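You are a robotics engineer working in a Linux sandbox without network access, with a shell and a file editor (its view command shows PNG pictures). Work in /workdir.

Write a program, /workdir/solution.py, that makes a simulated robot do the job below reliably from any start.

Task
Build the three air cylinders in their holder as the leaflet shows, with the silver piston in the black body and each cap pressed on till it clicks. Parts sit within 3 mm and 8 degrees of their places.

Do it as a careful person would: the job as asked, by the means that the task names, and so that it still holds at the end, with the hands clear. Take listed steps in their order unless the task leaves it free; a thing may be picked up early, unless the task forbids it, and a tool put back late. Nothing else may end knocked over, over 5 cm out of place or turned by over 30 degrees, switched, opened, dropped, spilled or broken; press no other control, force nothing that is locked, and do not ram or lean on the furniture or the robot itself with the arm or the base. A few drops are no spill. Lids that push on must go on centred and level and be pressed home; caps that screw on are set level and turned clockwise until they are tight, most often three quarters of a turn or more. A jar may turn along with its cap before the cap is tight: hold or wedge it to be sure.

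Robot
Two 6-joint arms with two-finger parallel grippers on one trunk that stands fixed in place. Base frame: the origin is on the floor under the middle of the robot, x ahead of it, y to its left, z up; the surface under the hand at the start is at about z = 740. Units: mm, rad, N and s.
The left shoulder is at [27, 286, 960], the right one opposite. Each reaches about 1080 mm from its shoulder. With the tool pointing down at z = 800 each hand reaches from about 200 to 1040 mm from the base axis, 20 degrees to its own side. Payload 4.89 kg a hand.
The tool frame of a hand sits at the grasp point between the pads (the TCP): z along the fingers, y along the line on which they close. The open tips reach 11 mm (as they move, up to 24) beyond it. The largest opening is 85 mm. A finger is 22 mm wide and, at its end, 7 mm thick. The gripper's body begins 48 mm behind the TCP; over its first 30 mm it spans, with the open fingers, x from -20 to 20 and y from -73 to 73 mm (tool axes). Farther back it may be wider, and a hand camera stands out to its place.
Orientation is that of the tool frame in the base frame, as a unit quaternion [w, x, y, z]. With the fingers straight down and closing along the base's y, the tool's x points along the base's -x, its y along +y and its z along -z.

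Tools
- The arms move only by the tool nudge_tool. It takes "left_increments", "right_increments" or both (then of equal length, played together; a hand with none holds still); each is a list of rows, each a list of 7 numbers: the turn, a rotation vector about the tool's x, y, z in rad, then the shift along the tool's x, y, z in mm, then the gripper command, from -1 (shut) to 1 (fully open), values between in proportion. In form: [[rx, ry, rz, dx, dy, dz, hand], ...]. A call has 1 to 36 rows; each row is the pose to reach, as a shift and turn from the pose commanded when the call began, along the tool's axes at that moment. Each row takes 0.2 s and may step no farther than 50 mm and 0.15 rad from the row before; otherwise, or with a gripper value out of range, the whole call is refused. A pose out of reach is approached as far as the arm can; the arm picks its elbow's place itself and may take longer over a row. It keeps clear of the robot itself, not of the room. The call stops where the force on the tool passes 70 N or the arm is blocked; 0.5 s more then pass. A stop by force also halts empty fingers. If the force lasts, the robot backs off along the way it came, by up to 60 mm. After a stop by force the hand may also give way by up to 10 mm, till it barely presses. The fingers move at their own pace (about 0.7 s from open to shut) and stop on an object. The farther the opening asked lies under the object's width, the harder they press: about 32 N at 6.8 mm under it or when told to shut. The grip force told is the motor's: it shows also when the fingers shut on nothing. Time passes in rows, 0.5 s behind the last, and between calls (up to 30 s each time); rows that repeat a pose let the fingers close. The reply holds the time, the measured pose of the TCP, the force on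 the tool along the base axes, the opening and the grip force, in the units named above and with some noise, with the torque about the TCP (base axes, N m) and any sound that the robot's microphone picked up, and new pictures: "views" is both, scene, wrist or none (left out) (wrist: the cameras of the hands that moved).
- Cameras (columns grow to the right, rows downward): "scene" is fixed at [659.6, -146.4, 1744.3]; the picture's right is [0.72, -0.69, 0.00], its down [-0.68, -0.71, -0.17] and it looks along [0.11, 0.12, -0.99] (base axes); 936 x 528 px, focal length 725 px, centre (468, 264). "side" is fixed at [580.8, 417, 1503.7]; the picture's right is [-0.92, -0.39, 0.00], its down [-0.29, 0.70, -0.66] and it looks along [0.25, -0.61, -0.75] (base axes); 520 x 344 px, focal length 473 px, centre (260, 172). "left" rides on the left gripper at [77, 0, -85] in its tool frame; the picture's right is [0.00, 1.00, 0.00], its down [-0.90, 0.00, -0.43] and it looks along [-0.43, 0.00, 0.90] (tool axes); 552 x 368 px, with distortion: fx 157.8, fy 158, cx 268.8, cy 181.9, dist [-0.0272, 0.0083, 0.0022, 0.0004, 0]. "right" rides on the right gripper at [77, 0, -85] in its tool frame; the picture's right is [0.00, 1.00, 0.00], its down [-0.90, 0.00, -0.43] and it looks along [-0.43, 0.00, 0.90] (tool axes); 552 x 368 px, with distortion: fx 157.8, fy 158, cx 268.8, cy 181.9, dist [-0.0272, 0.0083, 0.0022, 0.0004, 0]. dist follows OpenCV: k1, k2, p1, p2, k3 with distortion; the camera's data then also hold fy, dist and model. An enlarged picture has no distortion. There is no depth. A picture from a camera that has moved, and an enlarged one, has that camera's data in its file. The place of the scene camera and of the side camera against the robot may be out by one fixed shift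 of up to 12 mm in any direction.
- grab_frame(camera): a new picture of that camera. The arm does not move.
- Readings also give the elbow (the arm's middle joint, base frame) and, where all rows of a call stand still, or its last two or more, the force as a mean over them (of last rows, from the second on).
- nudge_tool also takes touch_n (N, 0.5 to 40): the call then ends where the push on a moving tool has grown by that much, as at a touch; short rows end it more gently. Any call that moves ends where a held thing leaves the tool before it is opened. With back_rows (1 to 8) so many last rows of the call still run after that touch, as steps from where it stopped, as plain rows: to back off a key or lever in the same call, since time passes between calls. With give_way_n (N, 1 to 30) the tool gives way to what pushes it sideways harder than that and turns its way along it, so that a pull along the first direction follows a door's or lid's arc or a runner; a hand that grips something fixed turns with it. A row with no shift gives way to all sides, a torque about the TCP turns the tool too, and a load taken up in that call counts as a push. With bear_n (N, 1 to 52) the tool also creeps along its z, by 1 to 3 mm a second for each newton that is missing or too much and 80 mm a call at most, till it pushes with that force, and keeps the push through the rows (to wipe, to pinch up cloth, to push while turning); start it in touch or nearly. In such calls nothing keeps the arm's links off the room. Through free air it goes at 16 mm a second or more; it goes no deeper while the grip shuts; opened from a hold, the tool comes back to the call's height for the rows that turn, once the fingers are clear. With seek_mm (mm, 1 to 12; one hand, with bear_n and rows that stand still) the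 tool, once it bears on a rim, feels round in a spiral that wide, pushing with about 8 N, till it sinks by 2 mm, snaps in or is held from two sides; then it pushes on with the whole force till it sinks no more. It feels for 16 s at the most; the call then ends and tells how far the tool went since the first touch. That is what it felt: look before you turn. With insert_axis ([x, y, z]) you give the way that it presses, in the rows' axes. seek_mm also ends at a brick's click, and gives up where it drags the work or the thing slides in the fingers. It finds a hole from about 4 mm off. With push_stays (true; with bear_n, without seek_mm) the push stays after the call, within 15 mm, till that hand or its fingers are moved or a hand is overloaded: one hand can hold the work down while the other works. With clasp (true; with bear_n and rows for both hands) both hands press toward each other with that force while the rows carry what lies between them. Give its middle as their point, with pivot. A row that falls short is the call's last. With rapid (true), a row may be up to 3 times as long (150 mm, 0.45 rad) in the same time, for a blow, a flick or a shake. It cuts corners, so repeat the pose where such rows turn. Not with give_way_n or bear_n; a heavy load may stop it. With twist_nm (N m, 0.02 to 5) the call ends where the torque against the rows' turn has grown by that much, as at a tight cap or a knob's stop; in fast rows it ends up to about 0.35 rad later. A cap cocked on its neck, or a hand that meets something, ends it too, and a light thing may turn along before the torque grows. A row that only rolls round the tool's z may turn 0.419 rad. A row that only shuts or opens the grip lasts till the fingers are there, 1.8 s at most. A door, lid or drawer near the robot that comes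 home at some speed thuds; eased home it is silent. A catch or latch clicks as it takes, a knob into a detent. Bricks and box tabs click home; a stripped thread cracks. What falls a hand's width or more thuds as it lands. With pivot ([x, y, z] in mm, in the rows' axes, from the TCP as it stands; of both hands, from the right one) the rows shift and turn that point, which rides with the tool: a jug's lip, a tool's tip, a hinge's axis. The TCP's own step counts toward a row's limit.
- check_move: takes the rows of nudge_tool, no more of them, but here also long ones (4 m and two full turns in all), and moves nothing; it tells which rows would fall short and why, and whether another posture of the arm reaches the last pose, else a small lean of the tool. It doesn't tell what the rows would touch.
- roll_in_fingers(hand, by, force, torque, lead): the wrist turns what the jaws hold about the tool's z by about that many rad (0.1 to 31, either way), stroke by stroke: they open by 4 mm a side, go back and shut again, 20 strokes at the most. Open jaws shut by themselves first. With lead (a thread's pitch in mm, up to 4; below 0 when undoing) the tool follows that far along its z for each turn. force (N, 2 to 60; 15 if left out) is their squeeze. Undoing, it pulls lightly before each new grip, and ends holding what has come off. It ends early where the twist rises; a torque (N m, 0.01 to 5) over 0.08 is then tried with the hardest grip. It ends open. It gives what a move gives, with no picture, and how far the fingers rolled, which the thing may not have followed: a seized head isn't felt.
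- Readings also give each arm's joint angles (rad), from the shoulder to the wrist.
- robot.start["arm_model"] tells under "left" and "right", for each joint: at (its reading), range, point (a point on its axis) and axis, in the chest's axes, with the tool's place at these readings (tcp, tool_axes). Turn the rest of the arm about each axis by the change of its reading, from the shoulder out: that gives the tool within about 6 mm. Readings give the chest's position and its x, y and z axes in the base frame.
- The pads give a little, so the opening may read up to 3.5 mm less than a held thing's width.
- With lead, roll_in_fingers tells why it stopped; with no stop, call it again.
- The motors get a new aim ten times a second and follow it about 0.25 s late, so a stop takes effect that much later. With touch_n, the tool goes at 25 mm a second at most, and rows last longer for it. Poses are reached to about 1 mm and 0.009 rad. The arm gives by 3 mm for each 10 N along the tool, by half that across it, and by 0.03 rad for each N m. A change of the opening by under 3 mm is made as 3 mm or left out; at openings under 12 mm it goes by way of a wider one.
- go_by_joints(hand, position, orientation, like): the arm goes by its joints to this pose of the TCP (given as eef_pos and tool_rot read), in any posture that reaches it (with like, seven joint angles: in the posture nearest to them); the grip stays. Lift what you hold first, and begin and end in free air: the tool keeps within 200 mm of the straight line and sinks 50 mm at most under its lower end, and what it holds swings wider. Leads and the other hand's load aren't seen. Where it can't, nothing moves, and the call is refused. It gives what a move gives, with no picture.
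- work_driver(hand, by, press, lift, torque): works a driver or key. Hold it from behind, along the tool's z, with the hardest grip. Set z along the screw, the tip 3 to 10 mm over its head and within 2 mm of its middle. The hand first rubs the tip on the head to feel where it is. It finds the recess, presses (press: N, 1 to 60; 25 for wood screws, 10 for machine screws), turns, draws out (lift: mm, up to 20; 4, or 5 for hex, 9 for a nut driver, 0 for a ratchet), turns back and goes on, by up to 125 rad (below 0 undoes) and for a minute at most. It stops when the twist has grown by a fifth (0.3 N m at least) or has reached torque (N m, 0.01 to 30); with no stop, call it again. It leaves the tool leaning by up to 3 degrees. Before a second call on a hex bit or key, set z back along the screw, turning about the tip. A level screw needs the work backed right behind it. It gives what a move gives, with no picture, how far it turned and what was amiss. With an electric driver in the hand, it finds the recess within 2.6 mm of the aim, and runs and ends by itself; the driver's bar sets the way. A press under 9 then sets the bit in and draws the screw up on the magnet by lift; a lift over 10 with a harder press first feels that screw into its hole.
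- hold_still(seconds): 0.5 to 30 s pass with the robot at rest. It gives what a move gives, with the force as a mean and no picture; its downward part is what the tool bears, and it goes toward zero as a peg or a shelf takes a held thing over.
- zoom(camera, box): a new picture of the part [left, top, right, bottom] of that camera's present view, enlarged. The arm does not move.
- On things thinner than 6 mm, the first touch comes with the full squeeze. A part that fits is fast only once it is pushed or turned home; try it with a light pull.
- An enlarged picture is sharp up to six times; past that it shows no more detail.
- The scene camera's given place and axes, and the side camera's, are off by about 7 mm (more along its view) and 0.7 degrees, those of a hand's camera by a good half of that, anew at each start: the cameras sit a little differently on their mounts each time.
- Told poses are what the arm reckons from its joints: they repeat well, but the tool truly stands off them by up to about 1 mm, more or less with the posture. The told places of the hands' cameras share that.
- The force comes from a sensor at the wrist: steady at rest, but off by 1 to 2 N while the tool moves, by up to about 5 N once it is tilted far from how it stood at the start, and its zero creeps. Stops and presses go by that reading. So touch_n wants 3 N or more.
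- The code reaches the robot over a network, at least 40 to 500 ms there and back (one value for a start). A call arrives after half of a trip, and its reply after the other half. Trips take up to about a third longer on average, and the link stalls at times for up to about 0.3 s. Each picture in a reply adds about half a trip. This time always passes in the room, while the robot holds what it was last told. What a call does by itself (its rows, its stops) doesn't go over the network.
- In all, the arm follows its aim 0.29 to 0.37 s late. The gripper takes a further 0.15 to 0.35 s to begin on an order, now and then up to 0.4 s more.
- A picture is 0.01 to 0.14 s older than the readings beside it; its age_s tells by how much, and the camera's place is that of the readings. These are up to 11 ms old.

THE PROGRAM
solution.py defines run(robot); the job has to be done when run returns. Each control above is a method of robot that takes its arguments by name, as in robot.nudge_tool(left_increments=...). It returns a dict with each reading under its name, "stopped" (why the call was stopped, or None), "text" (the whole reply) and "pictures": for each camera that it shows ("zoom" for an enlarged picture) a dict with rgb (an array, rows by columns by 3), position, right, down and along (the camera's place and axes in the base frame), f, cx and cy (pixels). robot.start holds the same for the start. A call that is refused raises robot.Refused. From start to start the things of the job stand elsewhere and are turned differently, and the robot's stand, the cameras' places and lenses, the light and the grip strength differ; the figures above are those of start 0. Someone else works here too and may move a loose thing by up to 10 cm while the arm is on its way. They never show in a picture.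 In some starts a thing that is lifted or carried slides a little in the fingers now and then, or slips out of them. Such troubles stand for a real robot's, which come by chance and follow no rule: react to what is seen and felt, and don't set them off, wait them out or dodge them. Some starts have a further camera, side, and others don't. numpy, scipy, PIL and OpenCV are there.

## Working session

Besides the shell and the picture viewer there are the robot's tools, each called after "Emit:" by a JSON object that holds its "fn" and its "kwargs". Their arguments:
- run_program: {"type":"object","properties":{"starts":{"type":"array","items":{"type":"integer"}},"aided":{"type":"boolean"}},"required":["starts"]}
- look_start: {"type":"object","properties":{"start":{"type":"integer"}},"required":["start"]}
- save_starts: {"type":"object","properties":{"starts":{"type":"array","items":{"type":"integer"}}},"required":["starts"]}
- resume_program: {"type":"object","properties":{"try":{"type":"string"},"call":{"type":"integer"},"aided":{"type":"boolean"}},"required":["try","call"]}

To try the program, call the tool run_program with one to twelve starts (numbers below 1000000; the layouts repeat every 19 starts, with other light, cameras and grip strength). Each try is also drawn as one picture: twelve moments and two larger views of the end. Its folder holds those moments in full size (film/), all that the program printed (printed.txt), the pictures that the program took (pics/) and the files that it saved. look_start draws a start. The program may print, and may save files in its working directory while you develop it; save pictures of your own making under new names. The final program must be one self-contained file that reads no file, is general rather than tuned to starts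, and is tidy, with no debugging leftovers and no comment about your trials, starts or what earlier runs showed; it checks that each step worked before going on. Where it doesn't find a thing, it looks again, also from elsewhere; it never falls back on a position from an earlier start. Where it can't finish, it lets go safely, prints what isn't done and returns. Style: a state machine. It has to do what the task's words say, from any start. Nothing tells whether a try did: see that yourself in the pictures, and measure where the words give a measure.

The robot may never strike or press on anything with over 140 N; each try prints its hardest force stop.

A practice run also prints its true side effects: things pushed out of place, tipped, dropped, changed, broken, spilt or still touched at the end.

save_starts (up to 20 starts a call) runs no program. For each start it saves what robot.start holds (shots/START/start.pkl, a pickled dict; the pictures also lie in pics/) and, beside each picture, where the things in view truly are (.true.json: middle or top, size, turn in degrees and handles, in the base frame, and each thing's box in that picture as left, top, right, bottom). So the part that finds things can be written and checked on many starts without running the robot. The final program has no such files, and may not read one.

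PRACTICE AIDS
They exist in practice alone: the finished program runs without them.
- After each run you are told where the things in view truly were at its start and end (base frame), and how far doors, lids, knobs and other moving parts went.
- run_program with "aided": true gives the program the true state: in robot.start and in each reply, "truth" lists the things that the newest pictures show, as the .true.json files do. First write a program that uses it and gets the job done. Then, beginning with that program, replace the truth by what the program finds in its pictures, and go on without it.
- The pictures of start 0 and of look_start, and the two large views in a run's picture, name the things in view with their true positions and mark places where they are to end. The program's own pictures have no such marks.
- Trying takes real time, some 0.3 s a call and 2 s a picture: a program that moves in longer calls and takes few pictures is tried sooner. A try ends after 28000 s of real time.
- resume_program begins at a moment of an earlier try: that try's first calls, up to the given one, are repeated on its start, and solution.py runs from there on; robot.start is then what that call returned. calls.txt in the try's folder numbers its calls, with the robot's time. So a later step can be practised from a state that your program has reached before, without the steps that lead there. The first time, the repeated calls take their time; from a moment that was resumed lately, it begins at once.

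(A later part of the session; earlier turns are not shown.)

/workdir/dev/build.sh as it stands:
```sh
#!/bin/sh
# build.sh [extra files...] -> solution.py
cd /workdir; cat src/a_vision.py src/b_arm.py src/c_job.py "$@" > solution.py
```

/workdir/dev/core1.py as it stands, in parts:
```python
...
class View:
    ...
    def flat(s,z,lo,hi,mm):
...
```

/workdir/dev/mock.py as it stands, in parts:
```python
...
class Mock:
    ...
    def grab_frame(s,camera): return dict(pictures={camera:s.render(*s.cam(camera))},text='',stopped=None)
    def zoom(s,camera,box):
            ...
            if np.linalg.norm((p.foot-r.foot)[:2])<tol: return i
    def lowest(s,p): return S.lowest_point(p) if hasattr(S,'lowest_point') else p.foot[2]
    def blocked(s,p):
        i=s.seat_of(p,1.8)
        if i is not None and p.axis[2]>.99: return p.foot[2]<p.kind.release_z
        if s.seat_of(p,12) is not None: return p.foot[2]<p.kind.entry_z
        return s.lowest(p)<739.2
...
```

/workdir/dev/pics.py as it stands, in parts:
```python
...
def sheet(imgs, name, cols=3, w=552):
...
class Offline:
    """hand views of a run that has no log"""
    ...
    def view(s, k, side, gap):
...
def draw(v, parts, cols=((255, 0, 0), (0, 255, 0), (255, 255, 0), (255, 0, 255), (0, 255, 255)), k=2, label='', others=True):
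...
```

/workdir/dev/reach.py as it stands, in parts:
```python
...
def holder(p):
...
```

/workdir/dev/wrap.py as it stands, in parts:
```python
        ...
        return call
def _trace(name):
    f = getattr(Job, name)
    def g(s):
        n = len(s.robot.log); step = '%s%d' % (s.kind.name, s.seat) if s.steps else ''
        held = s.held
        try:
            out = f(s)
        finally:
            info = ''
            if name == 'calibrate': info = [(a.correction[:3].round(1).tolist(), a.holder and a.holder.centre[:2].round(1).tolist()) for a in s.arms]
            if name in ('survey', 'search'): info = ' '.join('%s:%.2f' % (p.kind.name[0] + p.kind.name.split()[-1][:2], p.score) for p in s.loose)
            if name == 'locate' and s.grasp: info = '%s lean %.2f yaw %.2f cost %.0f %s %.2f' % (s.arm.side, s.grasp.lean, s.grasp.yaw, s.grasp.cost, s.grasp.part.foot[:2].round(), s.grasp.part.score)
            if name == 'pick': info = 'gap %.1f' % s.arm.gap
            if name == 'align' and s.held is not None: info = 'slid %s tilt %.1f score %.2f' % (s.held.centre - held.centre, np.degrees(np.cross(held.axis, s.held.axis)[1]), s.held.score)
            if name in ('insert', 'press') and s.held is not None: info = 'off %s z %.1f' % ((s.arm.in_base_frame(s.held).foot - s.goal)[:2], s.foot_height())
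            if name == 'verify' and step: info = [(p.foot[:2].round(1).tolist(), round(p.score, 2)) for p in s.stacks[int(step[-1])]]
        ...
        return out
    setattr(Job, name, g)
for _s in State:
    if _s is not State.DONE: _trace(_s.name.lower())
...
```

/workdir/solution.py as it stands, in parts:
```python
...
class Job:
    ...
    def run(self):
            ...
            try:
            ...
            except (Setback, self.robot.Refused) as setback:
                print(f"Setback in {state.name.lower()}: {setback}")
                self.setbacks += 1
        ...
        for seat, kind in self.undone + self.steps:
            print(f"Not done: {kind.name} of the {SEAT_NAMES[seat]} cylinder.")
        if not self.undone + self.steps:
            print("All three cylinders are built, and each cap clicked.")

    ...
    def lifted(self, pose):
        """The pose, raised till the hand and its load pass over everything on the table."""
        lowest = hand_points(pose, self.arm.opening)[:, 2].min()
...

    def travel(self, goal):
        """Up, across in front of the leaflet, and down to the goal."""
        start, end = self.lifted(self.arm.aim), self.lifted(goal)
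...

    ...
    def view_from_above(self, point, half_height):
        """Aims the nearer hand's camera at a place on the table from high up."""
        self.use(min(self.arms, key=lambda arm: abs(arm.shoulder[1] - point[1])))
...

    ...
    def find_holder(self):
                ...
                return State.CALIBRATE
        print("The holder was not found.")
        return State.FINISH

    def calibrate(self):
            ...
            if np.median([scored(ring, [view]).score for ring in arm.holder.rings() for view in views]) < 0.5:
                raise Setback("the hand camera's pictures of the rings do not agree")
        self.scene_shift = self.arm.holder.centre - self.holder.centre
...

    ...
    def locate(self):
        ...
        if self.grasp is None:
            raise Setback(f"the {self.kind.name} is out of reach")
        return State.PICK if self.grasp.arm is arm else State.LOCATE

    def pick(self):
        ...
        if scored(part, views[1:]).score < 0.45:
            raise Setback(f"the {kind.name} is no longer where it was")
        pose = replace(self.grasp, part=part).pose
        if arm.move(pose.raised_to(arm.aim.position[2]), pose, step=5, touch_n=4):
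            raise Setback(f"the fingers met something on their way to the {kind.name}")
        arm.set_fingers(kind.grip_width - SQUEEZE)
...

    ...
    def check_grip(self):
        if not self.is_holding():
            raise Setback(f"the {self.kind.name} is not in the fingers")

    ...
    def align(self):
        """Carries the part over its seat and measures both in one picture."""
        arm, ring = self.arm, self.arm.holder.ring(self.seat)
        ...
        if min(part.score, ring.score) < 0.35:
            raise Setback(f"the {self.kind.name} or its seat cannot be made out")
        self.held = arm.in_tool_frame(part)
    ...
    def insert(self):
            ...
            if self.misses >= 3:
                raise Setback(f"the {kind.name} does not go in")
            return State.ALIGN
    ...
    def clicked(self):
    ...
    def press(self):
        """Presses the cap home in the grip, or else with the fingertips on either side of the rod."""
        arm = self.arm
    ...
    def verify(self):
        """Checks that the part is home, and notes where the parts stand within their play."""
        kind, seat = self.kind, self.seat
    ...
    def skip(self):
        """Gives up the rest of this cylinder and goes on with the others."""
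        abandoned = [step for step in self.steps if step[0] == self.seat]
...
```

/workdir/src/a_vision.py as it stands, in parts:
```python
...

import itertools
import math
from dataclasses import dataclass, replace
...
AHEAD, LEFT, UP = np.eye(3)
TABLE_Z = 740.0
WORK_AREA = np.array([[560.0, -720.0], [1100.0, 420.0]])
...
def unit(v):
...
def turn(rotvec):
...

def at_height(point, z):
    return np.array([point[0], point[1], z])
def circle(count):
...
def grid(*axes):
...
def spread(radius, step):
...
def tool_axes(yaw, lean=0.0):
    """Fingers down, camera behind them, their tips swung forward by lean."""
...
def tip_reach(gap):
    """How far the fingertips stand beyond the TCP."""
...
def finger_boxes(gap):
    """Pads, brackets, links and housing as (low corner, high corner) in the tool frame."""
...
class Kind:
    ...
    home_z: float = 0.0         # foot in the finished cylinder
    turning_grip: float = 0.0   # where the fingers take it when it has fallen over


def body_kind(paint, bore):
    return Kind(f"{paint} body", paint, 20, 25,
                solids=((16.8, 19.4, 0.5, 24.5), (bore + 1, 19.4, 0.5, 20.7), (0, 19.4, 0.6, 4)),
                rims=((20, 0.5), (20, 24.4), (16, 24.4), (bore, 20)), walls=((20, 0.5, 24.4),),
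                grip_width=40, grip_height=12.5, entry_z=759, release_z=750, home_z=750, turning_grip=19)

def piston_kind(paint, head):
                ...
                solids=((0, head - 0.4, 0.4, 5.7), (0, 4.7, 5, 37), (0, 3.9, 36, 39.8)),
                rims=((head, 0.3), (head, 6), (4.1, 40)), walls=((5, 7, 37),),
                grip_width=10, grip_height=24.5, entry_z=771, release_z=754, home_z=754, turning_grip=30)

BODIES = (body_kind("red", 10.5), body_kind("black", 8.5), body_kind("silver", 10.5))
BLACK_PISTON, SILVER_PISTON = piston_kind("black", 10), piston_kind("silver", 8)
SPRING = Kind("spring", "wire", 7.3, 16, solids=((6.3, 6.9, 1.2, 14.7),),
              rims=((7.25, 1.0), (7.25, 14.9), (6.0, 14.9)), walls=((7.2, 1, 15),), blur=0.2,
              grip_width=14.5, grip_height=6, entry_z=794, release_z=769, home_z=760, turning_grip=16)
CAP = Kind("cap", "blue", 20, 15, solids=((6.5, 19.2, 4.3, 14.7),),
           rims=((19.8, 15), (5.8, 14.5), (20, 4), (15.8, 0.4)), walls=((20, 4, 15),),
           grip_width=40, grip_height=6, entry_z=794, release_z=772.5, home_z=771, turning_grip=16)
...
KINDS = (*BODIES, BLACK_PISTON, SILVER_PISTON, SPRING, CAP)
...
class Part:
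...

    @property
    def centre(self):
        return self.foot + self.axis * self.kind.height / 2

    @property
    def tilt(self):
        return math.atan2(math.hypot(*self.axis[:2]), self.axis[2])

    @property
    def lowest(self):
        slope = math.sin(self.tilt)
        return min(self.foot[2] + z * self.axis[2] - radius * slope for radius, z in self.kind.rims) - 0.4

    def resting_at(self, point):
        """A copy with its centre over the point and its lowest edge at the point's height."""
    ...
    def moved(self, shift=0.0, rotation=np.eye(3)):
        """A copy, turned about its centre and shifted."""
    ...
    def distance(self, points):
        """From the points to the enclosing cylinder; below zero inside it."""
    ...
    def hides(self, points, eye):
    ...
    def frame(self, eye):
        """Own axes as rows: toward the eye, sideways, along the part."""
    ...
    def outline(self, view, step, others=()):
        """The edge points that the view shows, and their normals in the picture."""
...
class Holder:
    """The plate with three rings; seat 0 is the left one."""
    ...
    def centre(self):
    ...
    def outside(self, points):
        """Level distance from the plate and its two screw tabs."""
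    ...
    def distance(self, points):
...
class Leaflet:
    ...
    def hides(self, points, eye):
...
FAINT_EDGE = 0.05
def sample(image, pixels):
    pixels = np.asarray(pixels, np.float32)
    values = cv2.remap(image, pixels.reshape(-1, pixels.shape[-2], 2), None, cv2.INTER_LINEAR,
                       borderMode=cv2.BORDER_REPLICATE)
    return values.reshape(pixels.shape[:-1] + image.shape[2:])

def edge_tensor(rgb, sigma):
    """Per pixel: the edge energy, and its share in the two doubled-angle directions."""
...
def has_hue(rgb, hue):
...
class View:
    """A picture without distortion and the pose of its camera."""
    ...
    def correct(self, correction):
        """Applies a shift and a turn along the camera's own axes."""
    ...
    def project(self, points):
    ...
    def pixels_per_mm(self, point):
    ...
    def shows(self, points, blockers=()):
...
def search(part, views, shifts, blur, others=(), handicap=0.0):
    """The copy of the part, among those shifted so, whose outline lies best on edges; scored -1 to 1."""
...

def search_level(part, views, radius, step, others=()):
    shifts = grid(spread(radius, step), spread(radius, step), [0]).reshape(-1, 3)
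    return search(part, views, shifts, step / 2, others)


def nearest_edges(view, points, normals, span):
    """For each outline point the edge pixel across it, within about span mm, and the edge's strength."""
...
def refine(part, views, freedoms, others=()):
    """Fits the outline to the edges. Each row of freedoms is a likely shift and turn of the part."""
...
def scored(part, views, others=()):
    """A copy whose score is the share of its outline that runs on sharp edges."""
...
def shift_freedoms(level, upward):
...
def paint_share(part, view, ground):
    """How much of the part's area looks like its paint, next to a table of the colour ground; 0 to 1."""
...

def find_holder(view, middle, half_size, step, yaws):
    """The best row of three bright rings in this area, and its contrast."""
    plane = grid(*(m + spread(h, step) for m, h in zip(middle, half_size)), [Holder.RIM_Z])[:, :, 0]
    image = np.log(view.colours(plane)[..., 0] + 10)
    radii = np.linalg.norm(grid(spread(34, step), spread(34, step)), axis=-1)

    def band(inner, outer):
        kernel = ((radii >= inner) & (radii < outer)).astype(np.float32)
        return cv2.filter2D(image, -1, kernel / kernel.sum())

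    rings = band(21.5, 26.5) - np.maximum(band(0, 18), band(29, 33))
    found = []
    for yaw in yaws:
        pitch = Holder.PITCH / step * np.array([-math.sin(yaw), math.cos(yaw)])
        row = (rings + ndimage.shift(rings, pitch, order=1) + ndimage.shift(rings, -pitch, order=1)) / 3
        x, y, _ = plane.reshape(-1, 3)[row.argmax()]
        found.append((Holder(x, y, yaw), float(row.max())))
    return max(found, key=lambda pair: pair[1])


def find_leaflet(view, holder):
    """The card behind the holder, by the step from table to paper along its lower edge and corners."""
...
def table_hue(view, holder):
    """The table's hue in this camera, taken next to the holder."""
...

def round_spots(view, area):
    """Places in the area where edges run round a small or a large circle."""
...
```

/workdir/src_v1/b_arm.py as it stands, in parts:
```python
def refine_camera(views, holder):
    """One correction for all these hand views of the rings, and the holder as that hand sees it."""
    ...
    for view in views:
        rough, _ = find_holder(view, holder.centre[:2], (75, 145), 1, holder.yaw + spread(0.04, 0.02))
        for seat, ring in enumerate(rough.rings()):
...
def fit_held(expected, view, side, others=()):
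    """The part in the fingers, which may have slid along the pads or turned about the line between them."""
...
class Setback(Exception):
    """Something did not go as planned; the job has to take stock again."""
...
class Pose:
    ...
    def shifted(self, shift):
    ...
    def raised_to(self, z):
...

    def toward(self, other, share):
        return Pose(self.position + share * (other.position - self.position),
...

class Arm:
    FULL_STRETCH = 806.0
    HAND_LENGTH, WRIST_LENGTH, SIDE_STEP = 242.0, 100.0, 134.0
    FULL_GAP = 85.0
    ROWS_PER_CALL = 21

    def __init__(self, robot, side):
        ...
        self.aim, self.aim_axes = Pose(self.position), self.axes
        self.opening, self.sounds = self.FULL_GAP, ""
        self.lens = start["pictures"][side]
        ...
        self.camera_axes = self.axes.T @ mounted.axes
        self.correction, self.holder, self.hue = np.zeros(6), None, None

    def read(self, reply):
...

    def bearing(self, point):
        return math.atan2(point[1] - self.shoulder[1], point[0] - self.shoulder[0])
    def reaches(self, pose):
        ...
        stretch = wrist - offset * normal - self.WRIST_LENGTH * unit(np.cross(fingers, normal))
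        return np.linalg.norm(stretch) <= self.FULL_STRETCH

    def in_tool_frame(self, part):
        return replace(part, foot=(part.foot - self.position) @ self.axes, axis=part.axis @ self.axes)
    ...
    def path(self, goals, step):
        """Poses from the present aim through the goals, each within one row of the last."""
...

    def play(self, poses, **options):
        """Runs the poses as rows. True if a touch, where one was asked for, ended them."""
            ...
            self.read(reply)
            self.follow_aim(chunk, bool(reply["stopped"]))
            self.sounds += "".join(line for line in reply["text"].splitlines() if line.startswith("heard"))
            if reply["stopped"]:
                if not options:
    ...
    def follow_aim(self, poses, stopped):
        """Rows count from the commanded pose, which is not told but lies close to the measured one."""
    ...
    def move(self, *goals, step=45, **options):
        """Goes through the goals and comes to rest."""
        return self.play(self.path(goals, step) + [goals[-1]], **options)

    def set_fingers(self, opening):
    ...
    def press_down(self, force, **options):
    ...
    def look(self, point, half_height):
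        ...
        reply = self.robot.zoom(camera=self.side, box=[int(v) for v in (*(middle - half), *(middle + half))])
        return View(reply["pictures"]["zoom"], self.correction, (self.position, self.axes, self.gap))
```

View /workdir/out/a.png

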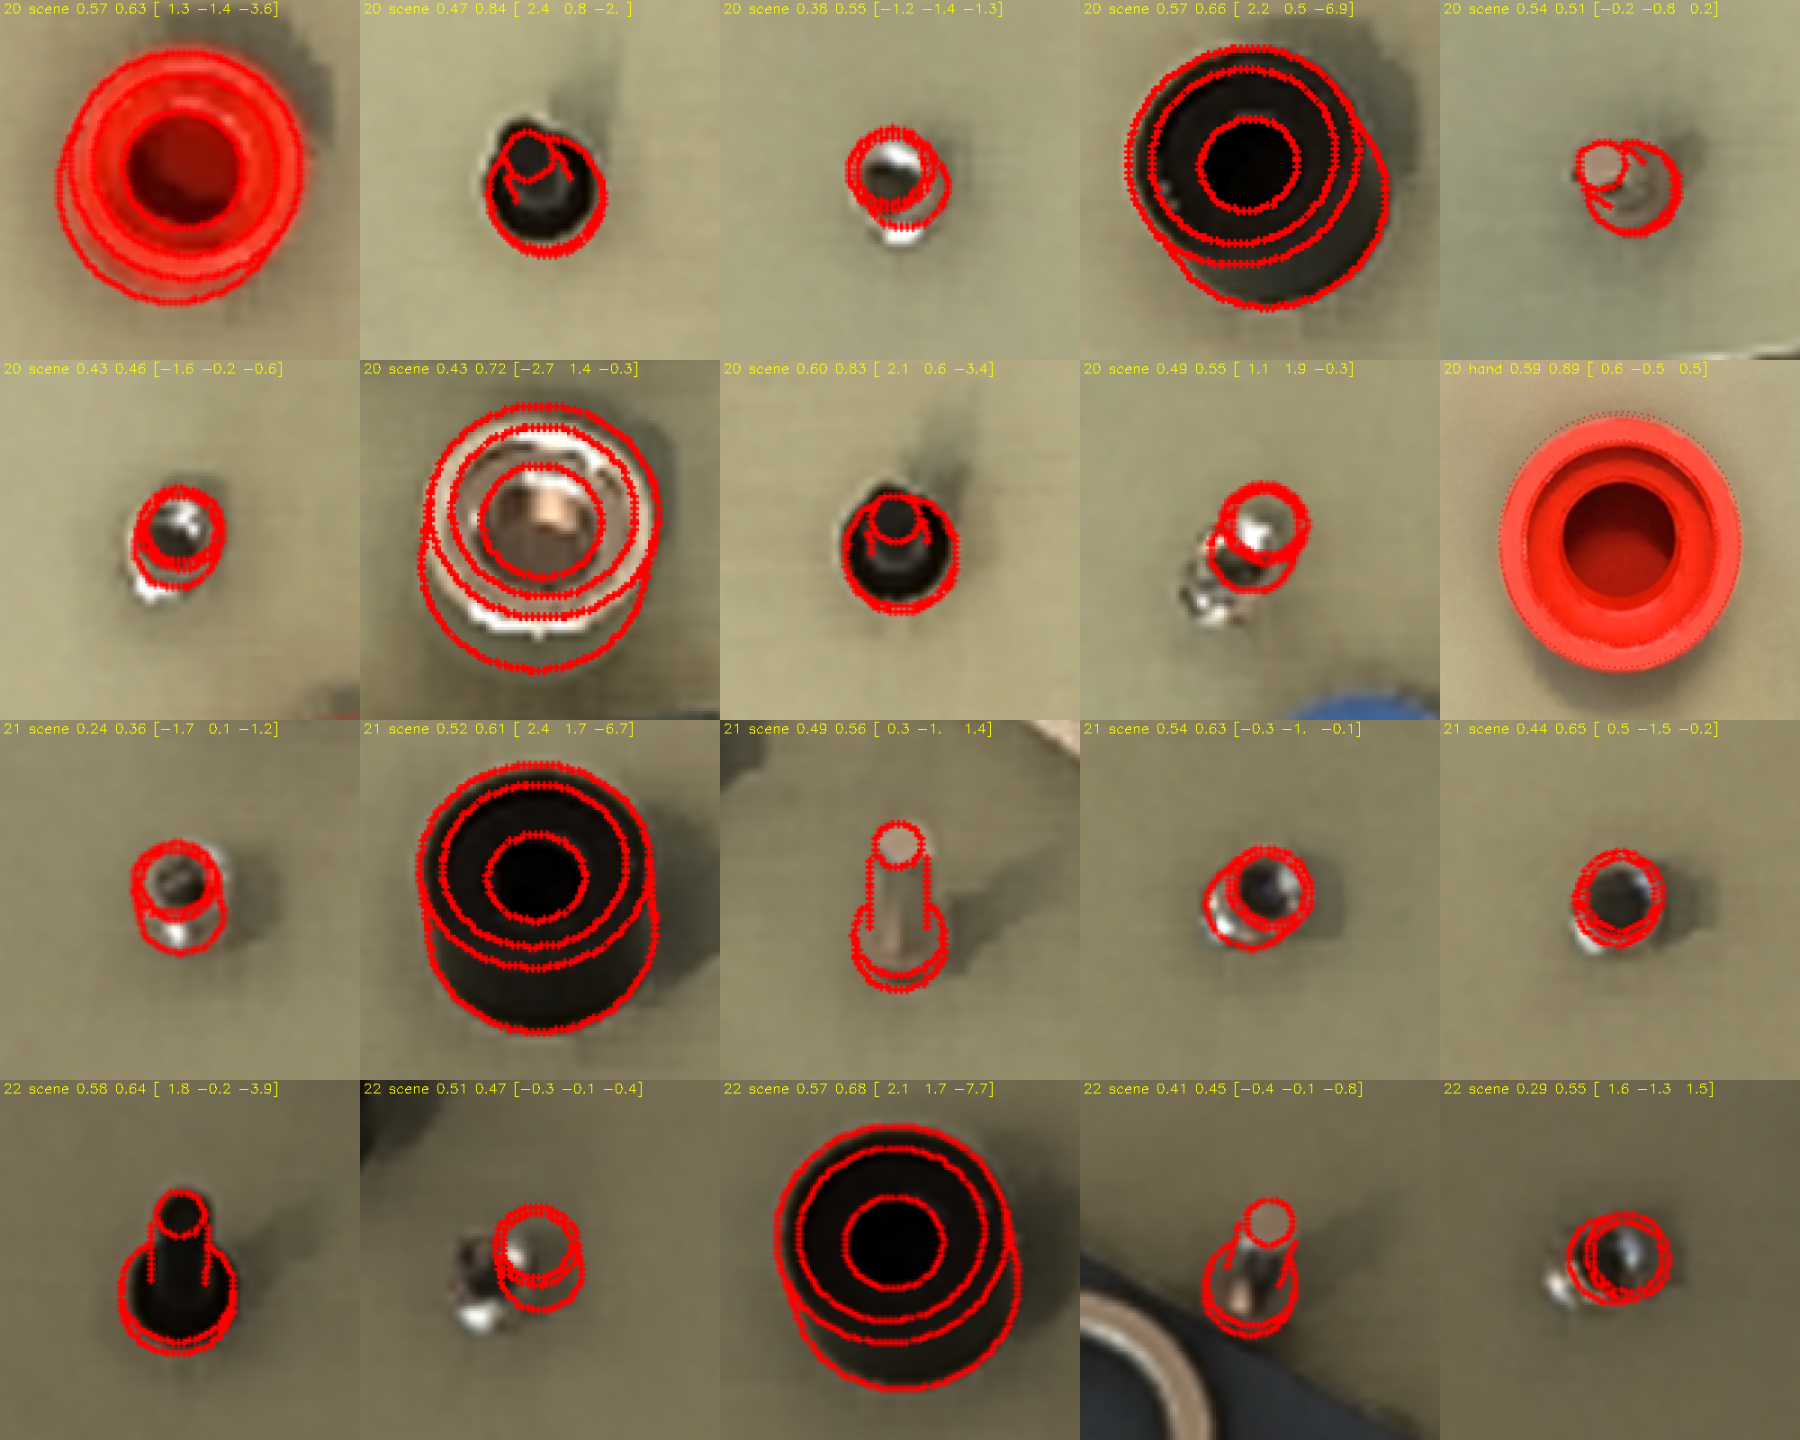

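```bash
cd /workdir; python3 - <<'E'
p='/workdir/src/a_vision.py'; s=open(p).read()
s=s.replace('''def at_height(point, z):''','''def wrapped(angle):
    return (angle + math.pi) % (2 * math.pi) - math.pi


def at_height(point, z):''')
s=s.replace('''    pixels = np.asarray(pixels, np.float32)
''','''    pixels = np.asarray(pixels, np.float32)
    if pixels.size == 0:
        return np.zeros(pixels.shape[:-1] + image.shape[2:], image.dtype)
''')
a=s.index('def search_level'); b=s.index('def nearest_edges')
s=s[:a]+'''def search_level(part, views, radius, step, others=()):
    shifts = grid(spread(radius, step), spread(radius, step), [0]).reshape(-1, 3)
    return search(part, views, shifts, step / 2, others, handicap=0.04 * np.linalg.norm(shifts, axis=1) / radius)


'''+s[b:]
a=s.index('def find_holder'); b=s.index('def find_leaflet')
s=s[:a]+'''def find_holder(view, middle, half_size, step, yaws):
    """The best row of three bright rings whose centre lies in this area, and its contrast."""
    plane = grid(*(m + spread(h + 110, step) for m, h in zip(middle, half_size)), [Holder.RIM_Z])[:, :, 0]
    inside = (abs(plane[..., :2] - middle) <= half_size).all(-1)
    image = np.log(view.colours(plane)[..., 0] + 10)
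    radii = np.linalg.norm(grid(spread(34, step), spread(34, step)), axis=-1)

    def band(inner, outer):
        kernel = ((radii >= inner) & (radii < outer)).astype(np.float32)
        return cv2.filter2D(image, -1, kernel / kernel.sum())

    rings = band(21.5, 26.5) - np.maximum(band(0, 18), band(29, 33))
    found = []
    for yaw in yaws:
        pitch = Holder.PITCH / step * np.array([-math.sin(yaw), math.cos(yaw)])
        row = (rings + ndimage.shift(rings, pitch, order=1) + ndimage.shift(rings, -pitch, order=1))[inside] / 3
        found.append((Holder(*plane[inside][row.argmax(), :2], yaw), float(row.max())))
    return max(found, key=lambda pair: pair[1])


'''+s[b:]
a=s.index('def round_spots')
s=s[:a]+'''def edge_map(view):
    """A millimetre grid just above the table where the view covers it, and the edges seen on it."""
    plane = grid(np.arange(*WORK_AREA[:, 0]), np.arange(*WORK_AREA[:, 1]), [TABLE_Z + 12])[:, :, 0]
    seen = view.shows(plane[::4, ::4]).repeat(4, 0).repeat(4, 1)[:len(plane), :plane.shape[1]]
    crop = ndimage.find_objects(seen.astype(int))[0] if seen.any() else np.s_[:4, :4]
    return plane[crop], edge_tensor(view.colours(plane[crop]), 1.5) * seen[crop][..., None]


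def peaks(image, spacing, least):
    return (image == ndimage.maximum_filter(image, spacing)) & (image > least)


def round_spots(view):
    """Places where edges run round a small or a large circle, with that circle's radius."""
    plane, tensor = edge_map(view)
    flow = tensor[..., 1:] / (tensor[..., :1] + 4 * FAINT_EDGE ** 2)
    down, right = np.mgrid[-25:26, -25:26]
    spots = []
    for inner, outer in ((4, 10), (18, 22)):
        band = (np.hypot(down, right) >= inner) & (np.hypot(down, right) <= outer)
        kernel = band * np.exp(2j * np.arctan2(down, right)) / band.sum()
        roundness = cv2.filter2D(flow[..., 0], -1, kernel.real) + cv2.filter2D(flow[..., 1], -1, kernel.imag)
        spots += [(point, outer) for point in plane[peaks(roundness, 17, 0.12)]]
    return spots


def busy_spots(view, size):
    """Places where edges crowd together on a patch of about this radius."""
    plane, tensor = edge_map(view)
    density = cv2.GaussianBlur(tensor[..., 0] / (tensor[..., 0] + 0.2 ** 2), (0, 0), 0.7 * size)
    return plane[peaks(density, 15, 0.1)]


@dataclass
class Table:
    """The table as one camera sees it, with the things that stay on it."""
    hue: np.ndarray
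    holder: Holder
    leaflet: Leaflet

    def colour(self, view, spot, radius):
        """The colour of the bare table round the spot; None if the spot is not on the table."""
        around = at_height(spot, TABLE_Z) + circle(48) * radius
        around = around[view.shows(around, [self.leaflet]) & (self.holder.outside(around) > 0)]
        colours = view.colours(around)
        bare = has_hue(colours, self.hue)
        if len(around) < 8 or bare.mean() < 0.4 or self.leaflet.hides(spot, view.position):
            return None
        return np.median(colours[bare], 0)

    def standing_parts(self, view):
        """Upright parts on the table, each with a score; overlapping readings are still included."""
        found = []
        for spot, size in round_spots(view):
            ground = self.colour(view, spot, size + 14)
            if ground is None or self.holder.outside(spot) < 0:
                continue
            for kind in KINDS:
                if (kind.radius > 15) != (size > 15):
                    continue
                part = search_level(Part(kind, at_height(spot, TABLE_Z)), [view], 12, 2)
                whole = view.shows(part.foot + circle(8) * kind.radius).mean() > 0.7
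                if whole and self.holder.outside(part.foot) > kind.radius - 10 and part.score > 0.15:
                    if paint_share(part, view, ground) > 0.3:
                        part = refine(search_level(part, [view], 1.5, 0.5), [view], shift_freedoms(2, 0.5))
                        found.append(replace(part, score=part.score * paint_share(part, view, ground)))
        return [part for part in found if part.score > 0.3]

    def part_at(self, kind, spot, views, others, upright_favour):
        """The part of this kind that lies or stands near the spot, in whatever attitude fits best."""
        grounds = [self.colour(view, spot, 60) for view in views]
        if all(ground is None for ground in grounds):
            return Part(kind, spot)
        floors = [TABLE_Z]
        if self.holder.outside(spot) < kind.radius + 10:
            floors += [Holder.FLOOR_Z, Holder.RIM_Z, CAP.home_z + 4]
        guesses = [search_level(Part(kind, spot, axis).resting_at(at_height(spot, z)), views, 14, 2, others)
                   for axis, z in itertools.product(attitudes(), floors)]
        fits = [settle(guess, views, others) for guess in sorted(guesses, key=lambda guess: -guess.score)[:4]]
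        standing = search_level(Part(kind, at_height(guesses[0].foot, TABLE_Z)), views, 2, 0.5, others)
        fits.append(refine(standing, views, shift_freedoms(2, 1), others))
        for fit in fits:
            fit.score *= max(paint_share(fit, view, ground) for view, ground in zip(views, grounds)
                             if ground is not None)
        self.fits = fits
        return max(fits, key=lambda fit: evidence(fit, views, others) * (upright_favour if fit is fits[-1] else 1))


def attitudes():
    """Directions of a part's axis, upright first; closest together where it lies flat."""
    for tilt, count in ((0, 1), (0.35, 7), (0.75, 12), (1.2, 16), (1.65, 24), (2.1, 14), (2.65, 8), (math.pi, 1)):
        yield from circle(count) * math.sin(tilt) + UP * math.cos(tilt)


def settle(part, views, others):
    """From a rough pose to the fitted one, free in place and tilt."""
    across = part.frame(views[0].position)[:2]
    for step, swing in ((1.5, 0.13), (0.7, 0.05)):
        shifts = grid(spread(2 * step, step), spread(2 * step, step), spread(3 * step, 1.5 * step)).reshape(-1, 3)
        part = max((search(part.moved(0, turn(tilt @ across)), views, shifts, step / 2, others,
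                           handicap=0.1 * np.linalg.norm(tilt) + 0.004 * abs(shifts[:, 2]))
                    for tilt in grid(spread(swing, swing), spread(swing, swing)).reshape(-1, 2)),
                   key=lambda guess: guess.score)
    return refine(part, views, np.vstack([shift_freedoms(2, 2), np.c_[0 * across, 0.05 * across]]), others)


def evidence(part, views, others):
    """The length of outline that a reading explains, less a share of all that it claims."""
    return (part.score - 0.25) * math.sqrt(sum(len(part.outline(view, 1, others)[0]) for view in views))


def best_readings(parts):
    """Of readings that overlap, the one that explains the most."""
    kept = []
    for part in sorted(parts, key=lambda p: -p.score * math.sqrt(p.kind.radius) * (p.score > 0.4) - p.score):
        if all(other.distance(part.centre) > part.kind.radius - 3 for other in kept):
            kept.append(part)
    return kept
'''
open(p,'w').write(s)
p='/workdir/src/b_arm.py'; s=open(p).read()
s=s.replace("find_holder(view, holder.centre[:2], (75, 145), 1,","find_holder(view, holder.centre[:2], (30, 30), 1,")
open(p,'w').write(s)
E
sh dev/build.sh dev/wrap.py
cat > /tmp/a.py <<'E'
import sys,pickle,time; sys.path[:0]=['/workdir','/workdir/dev']
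import solution as S, numpy as np, cv2
from pics import *
np.set_printoptions(precision=2,suppress=True,linewidth=200)
O=Offline(S,'005_start21'); print(O.cal['right'][:2])
T=S.Table(O.cal['right'][2],O.cal['right'][1],O.leaflet)
ims=[]
V={k:O.view(k,'right',85) for k in (175,177,181)}
for ks in ((175,),(177,),(181,),(175,181)):
    views=[V[k] for k in ks]; t=time.time()
    p=T.part_at(S.BLACK_PISTON,np.array([755,-228,752.]),views,[],1.1)
    print(ks,p.centre,p.axis,'tilt %.0f low %.1f score %.2f'%(np.degrees(p.tilt),p.lowest,p.score),[round(f.score,2) for f in T.fits],'%.1fs'%(time.time()-t))
    v=views[0].rgb; im=draw(views[-1],[p],k=2)
    for q in S.busy_spots(views[-1],12): cv2.circle(im,tuple(int(x*2) for x in views[-1].project(q)),5,(255,0,255),-1)
    ims.append(im)
sheet(ims,'a',2,800)
E
python3 /tmp/a.py
```

```text
(array([ 1.8 ,  4.68,  3.61, -0.01, -0.01,  0.  ]), Holder(x=np.float64(839.4675248736737), y=np.float64(-60.13836215314616), yaw=np.float64(-0.0020372570866534867)))
(175,) [ 750.89 -233.21  744.22] [-0.86 -0.48 -0.14] tilt 98 low 735.9 score 0.75 [0.44, 0.75, 0.34, 0.43, 0.06] 0.8s
(177,) [ 748.49 -229.91  755.47] [-0.79 -0.52 -0.33] tilt 109 low 744.7 score 0.40 [0.3, 0.32, 0.22, 0.4, 0.11] 0.6s
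(181,) [ 751.85 -229.14  742.  ] [-0.87 -0.47 -0.16] tilt 99 low 734.0 score 0.74 [0.48, 0.4, 0.74, 0.47, 0.23] 0.6s
(175, 181) [ 748.92 -232.28  747.6 ] [-0.87 -0.48 -0.13] tilt 98 low 739.2 score 0.64 [0.64, 0.44, 0.64, 0.39, 0.19] 1.1s
```

View /workdir/out/a.png

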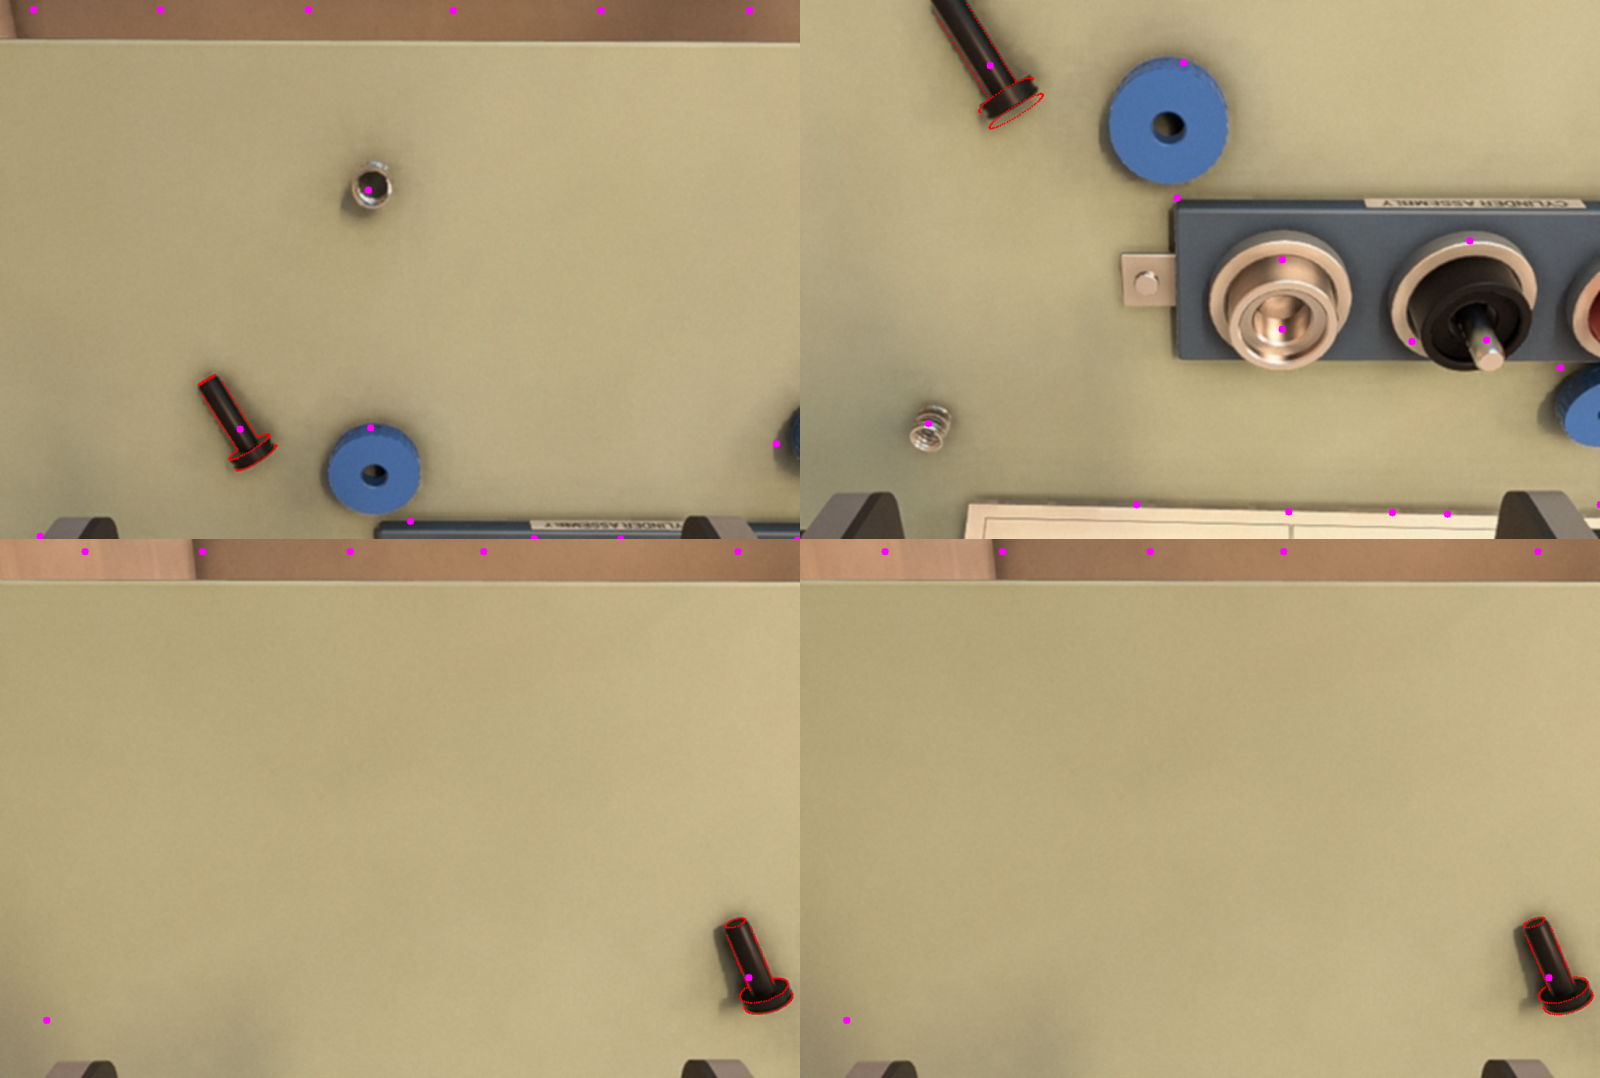

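```bash
cd /workdir; python3 - <<'E'
p='/workdir/src/a_vision.py'; s=open(p).read()
s=s.replace("(4.1, 40)), walls=((5, 7, 37),),","(4.1, 40)), walls=((5, 7, 37), (head, 0.5, 5.5)),")
s=s.replace("key=lambda guess: -guess.score)[:4]]","key=lambda guess: -guess.score)[:6]]")
open(p,'w').write(s)

p='/workdir/src/b_arm.py'; s=open(p).read()
a=s.index('    def toward(self'); b=s.index('class Arm:')
s=s[:a]+'''    def steps_to(self, other, step):
        """Poses on the way to the other one, each within one row of the last."""
        count = max(1, math.ceil(np.linalg.norm(other.position - self.position) / step),
                    math.ceil(math.hypot(other.yaw - self.yaw, other.lean - self.lean) / 0.135))
        return [Pose(self.position + share * (other.position - self.position),
                     self.yaw + share * (other.yaw - self.yaw), self.lean + share * (other.lean - self.lean))
                for share in np.arange(1, count + 1) / count]


def in_tool_frame(part, hand):
    return replace(part, foot=(part.foot - hand.position) @ hand.axes, axis=part.axis @ hand.axes)


def in_base_frame(part, hand):
    return replace(part, foot=hand.axes @ part.foot + hand.position, axis=hand.axes @ part.axis)


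def righting_lean(held, tilt=0.0):
    """The lean of the hand at which the held part tips forward by tilt."""
    return wrapped(math.atan2(-held.axis[0], -held.axis[2]) - tilt)


def setting_pose(held, point, yaw, tilt=0.0):
    """The pose that rests the held part on the point, tipped forward by tilt."""
    pose = Pose(np.zeros(3), yaw, righting_lean(held, tilt))
    part = in_base_frame(held, pose)
    return pose.shifted(point - (part.foot if tilt == 0 else at_height(part.centre, part.lowest)))


@functools.cache
def hand_shape(gap):
    camera, wrist = [(55, -25, -125), (102, 25, -75)], [(-42, -42, -290), (42, 42, -100)]
    return np.vstack([grid(*(np.linspace(low, high, math.ceil((high - low if high > low else low - high) / 12) + 1)
                             for low, high in box.T)).reshape(-1, 3)
                      for box in np.concatenate([finger_boxes(gap), [camera, wrist]])])


def hand_points(pose, gap):
    """Points in the fingers, the housing, the camera and the wrist."""
    return hand_shape(gap) @ pose.axes.T + pose.position


'''+s[b:]
s=s.replace("math.ceil((high - low if high > low else low - high) / 12)","math.ceil(abs(high - low) / 12)")
a=s.index('    def in_tool_frame(self'); b=s.index('    def play(self')
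s=s[:a]+s[b:]
s=s.replace('''        return np.linalg.norm(stretch) <= self.FULL_STRETCH
''','''        return np.linalg.norm(stretch) <= self.FULL_STRETCH
''')
s=s.replace('''        return self.play(self.path(goals, step) + [goals[-1]], **options)''','''        poses = [pose for last, goal in zip((self.aim, *goals), goals) for pose in last.steps_to(goal, step)]
        return self.play(poses + [goals[-1]], **options)''')
s=s.replace('''            self.follow_aim(chunk, bool(reply["stopped"]))
            self.sounds += "".join(line for line in reply["text"].splitlines() if line.startswith("heard"))
''','''            self.follow_aim(chunk, bool(reply["stopped"]))
            self.listen(reply)
''')
s=s.replace('''    def bearing(self''','''    def listen(self, reply):
        heard = " ".join(line for line in reply["text"].splitlines() if line.startswith("heard"))
        self.heard_click |= "snap" in heard or "click" in heard

    def bearing(self''')
s=s.replace('self.opening, self.sounds = self.FULL_GAP, ""','self.opening, self.heard_click = self.FULL_GAP, False')
s=s.replace("self.correction, self.holder, self.hue = np.zeros(6), None, None","self.correction, self.table = np.zeros(6), None")
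s=s.replace('''        return View(reply["pictures"]["zoom"]''','''        self.listen(reply)
        return View(reply["pictures"]["zoom"]''')
s=s.replace("    FULL_GAP = 85.0\n","    FULL_GAP = 85.0\n    MAX_TWIST = 2.5\n")
open(p,'w').write(s)
p='/workdir/src/a_vision.py'; s=open(p).read()
s=s.replace("import itertools\n","import functools\nimport itertools\n")
open(p,'w').write(s)
E
cat > src/c_job.py <<'E'


# ------------------------------------------------------------------------------------- the job

STEPS = [(seat, kind) for layer in (BODIES, (BLACK_PISTON, SILVER_PISTON, BLACK_PISTON), [SPRING] * 3, [CAP] * 3)
         for seat, kind in enumerate(layer)]
SEAT_NAMES = ("left", "middle", "right")
LOOKOUTS = [np.array([x, y, TABLE_Z]) for x in (670, 790, 910, 1030) for y in range(300, -620, -220)]
TRAVEL_Z = 808.0        # for the hand and what it carries; the rods end at 794
FINGER_PLAY = 12.0
SQUEEZE = 8.0
LEAN_RANGE = (-1.15, 0.9)
MAX_SETBACKS = 8


class State(Enum):
    FIND_HOLDER = auto()
    CALIBRATE = auto()
    SURVEY = auto()
    SEARCH = auto()
    CHOOSE = auto()
    LOCATE = auto()
    PICK = auto()
    SET_DOWN = auto()
    ALIGN = auto()
    INSERT = auto()
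    PRESS = auto()
    VERIFY = auto()
    RECOVER = auto()
    SKIP = auto()
    FINISH = auto()
    DONE = auto()


@dataclass(eq=False)
class Grasp:
    arm: Arm
    part: Part
    yaw: float
    lean: float
    cost: float = 0.0
    depth: float = None     # set for a fallen part: how far the fingers reach below its axis

    @property
    def pose(self):
        part, kind, axes = self.part, self.part.kind, tool_axes(self.yaw, self.lean)
        tip = tip_reach(kind.grip_width)
        if self.depth is None:
            height = kind.grip_height + 6 * math.cos(self.lean) + 11 * math.sin(self.lean)
            return Pose(part.foot + UP * height - axes[:, 2] * (tip - 6), self.yaw, self.lean)
        hold = part.foot + part.axis * kind.turning_grip
        corner = at_height(hold, max(hold[2] - self.depth, part.lowest + 1.5, TABLE_Z + 1.5))
        return Pose(corner - axes @ [11 * np.clip(self.lean / 0.3, -1, 1), 0, tip], self.yaw, self.lean)


def cheapest(options, extra_cost):
    """The option whose cost is least once the extra cost, which is slow to work out, is added."""
    best, least = None, math.inf
    for cost, option in sorted(options, key=lambda pair: pair[0]):
        if cost >= least:
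            break
        cost += extra_cost(option)
        if cost < least:
            best, least = option, cost
    return best, least


class Job:
    def __init__(self, robot):
        self.robot = robot
        self.arms = [Arm(robot, "left"), Arm(robot, "right")]
        self.arm = self.arms[0]
        self.steps, self.undone = list(STEPS), []
        self.stacks = [[], [], []]      # seated parts, placed from the floor of their ring
        self.loose, self.bare_spots = [], np.zeros((0, 3))
        self.holder = self.leaflet = self.scene_holder = self.scene_shift = None
        self.grasp = self.views = self.held = self.goal = None
        self.setbacks = self.misses = 0
        self.doubt_map()

    def run(self):
        state = State.FIND_HOLDER
        while state is not State.DONE:
            try:
                state = getattr(self, state.name.lower())()
            except (Setback, self.robot.Refused) as setback:
                print(f"Setback in {state.name.lower()}: {setback}")
                self.setbacks += 1
                if state is State.FINISH:
                    state = State.DONE
                elif self.setbacks > MAX_SETBACKS + 3:
                    state = State.FINISH
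                else:
                    state = State.RECOVER
        for seat, kind in self.undone + self.steps:
            print(f"Not done: {kind.name} of the {SEAT_NAMES[seat]} cylinder.")
        if not self.undone + self.steps:
            print("All three cylinders are built, and each cap clicked.")

    @property
    def seat(self):
        return self.steps[0][0]

    @property
    def kind(self):
        return self.steps[0][1]

    def next_step(self):
        self.steps.pop(0)
        self.setbacks, self.goal = 0, None
        self.doubt_map()
        return State.CHOOSE

    # Getting about

    def stack(self, seat, ring):
        return [part.moved(ring.foot) for part in self.stacks[seat]]

    def seated(self):
        return [part for seat, ring in enumerate(self.holder.rings()) for part in self.stack(seat, ring)]

    def crowding(self, arm, pose, gap, part):
        """What it costs to have the hand there, working on this part; infinite where it cannot be."""
        if not (arm.reaches(pose) and arm.reaches(pose.shifted(UP * (TRAVEL_Z - TABLE_Z)))):
            return math.inf
        points = hand_points(pose, gap)
        if abs(points[:, 1] - self.holder.y).max() > max(400, abs(pose.position[1] - self.holder.y) + 130):
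            return math.inf
        low = points[points[:, 2] < max(TRAVEL_Z, points[:, 2].min() + 10)]
        things = [self.holder, *self.seated(), *(thing for thing in self.loose if thing is not part)]
        room = min(self.leaflet.distance(points).min() - 6, low[:, 2].min() - TABLE_Z + 4,
                   *(thing.distance(low).min() for thing in things))
        return 1.5 * max(0.0, 5 - room) + 10 * max(0.0, 1 - room)

    def lifted(self, pose):
        """The pose, raised till the hand and its load pass over everything on the table."""
        lowest = hand_points(pose, self.arm.opening)[:, 2].min()
        if self.held is not None:
            lowest = min(lowest, in_base_frame(self.held, pose).lowest)
        return pose.shifted(UP * max(0.0, TRAVEL_Z - lowest))

    def drawn_back(self, pose):
        """The pose, drawn toward the robot till it is within reach and clear of the leaflet."""
        points = hand_points(pose, self.arm.opening)
        for shift in np.arange(0, -400, -4)[:, None] * unit((pose.position - self.arm.shoulder) * [1, 1, 0]):
            if self.arm.reaches(pose.shifted(shift)):
                if self.leaflet is None or self.leaflet.distance(points + shift).min() > 12:
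                    return pose.shifted(shift)
        raise Setback("there is no free way for the hand")

    def travel(self, goal):
        """Up, across in front of the leaflet, and down to the goal."""
        step = 45 if self.held is None else 30
        start, end = self.lifted(self.arm.aim), self.lifted(goal)
        crossing = [self.drawn_back(self.lifted(pose)) for pose in start.steps_to(end, 0.9 * step)[:-1]]
        self.arm.move(start, *crossing, end, goal, step=step)

    def park(self):
        if np.linalg.norm(self.arm.position - self.arm.home.position) > 5:
            self.travel(self.arm.home)

    def use(self, arm):
        if arm is not self.arm:
            self.park()
            self.arm = arm

    def look_from(self, pose, point, half_height):
        self.travel(self.drawn_back(self.lifted(pose)))
        return self.arm.look(point, half_height)

    def view_from_above(self, point, half_height):
        """Aims the nearer hand's camera at a place on the table from high up."""
        self.use(min(self.arms, key=lambda arm: abs(arm.shoulder[1] - point[1])))
        position = np.array([min(point[0] + 30, 900), np.clip(point[1], -420, 420), TABLE_Z + 180])
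        self.arm.opening = Arm.FULL_GAP
        return self.look_from(Pose(position, 0.0, np.interp(point[0], [800, 1050], [0, 0.5])), point, half_height)

    # Taking stock

    def overviews(self):
        yield View(self.robot.grab_frame(camera="scene")["pictures"]["scene"])
        for y in (-120, 120):
            self.use(self.arms[y < 0])
            yield self.look_from(Pose(np.array([700, y, TABLE_Z + 240]), 0.0, 0.3), np.array([850, y, TABLE_Z]), 300)

    def find_holder(self):
        for arm in self.arms:
            self.use(arm)
            self.park()
        for view in self.overviews():
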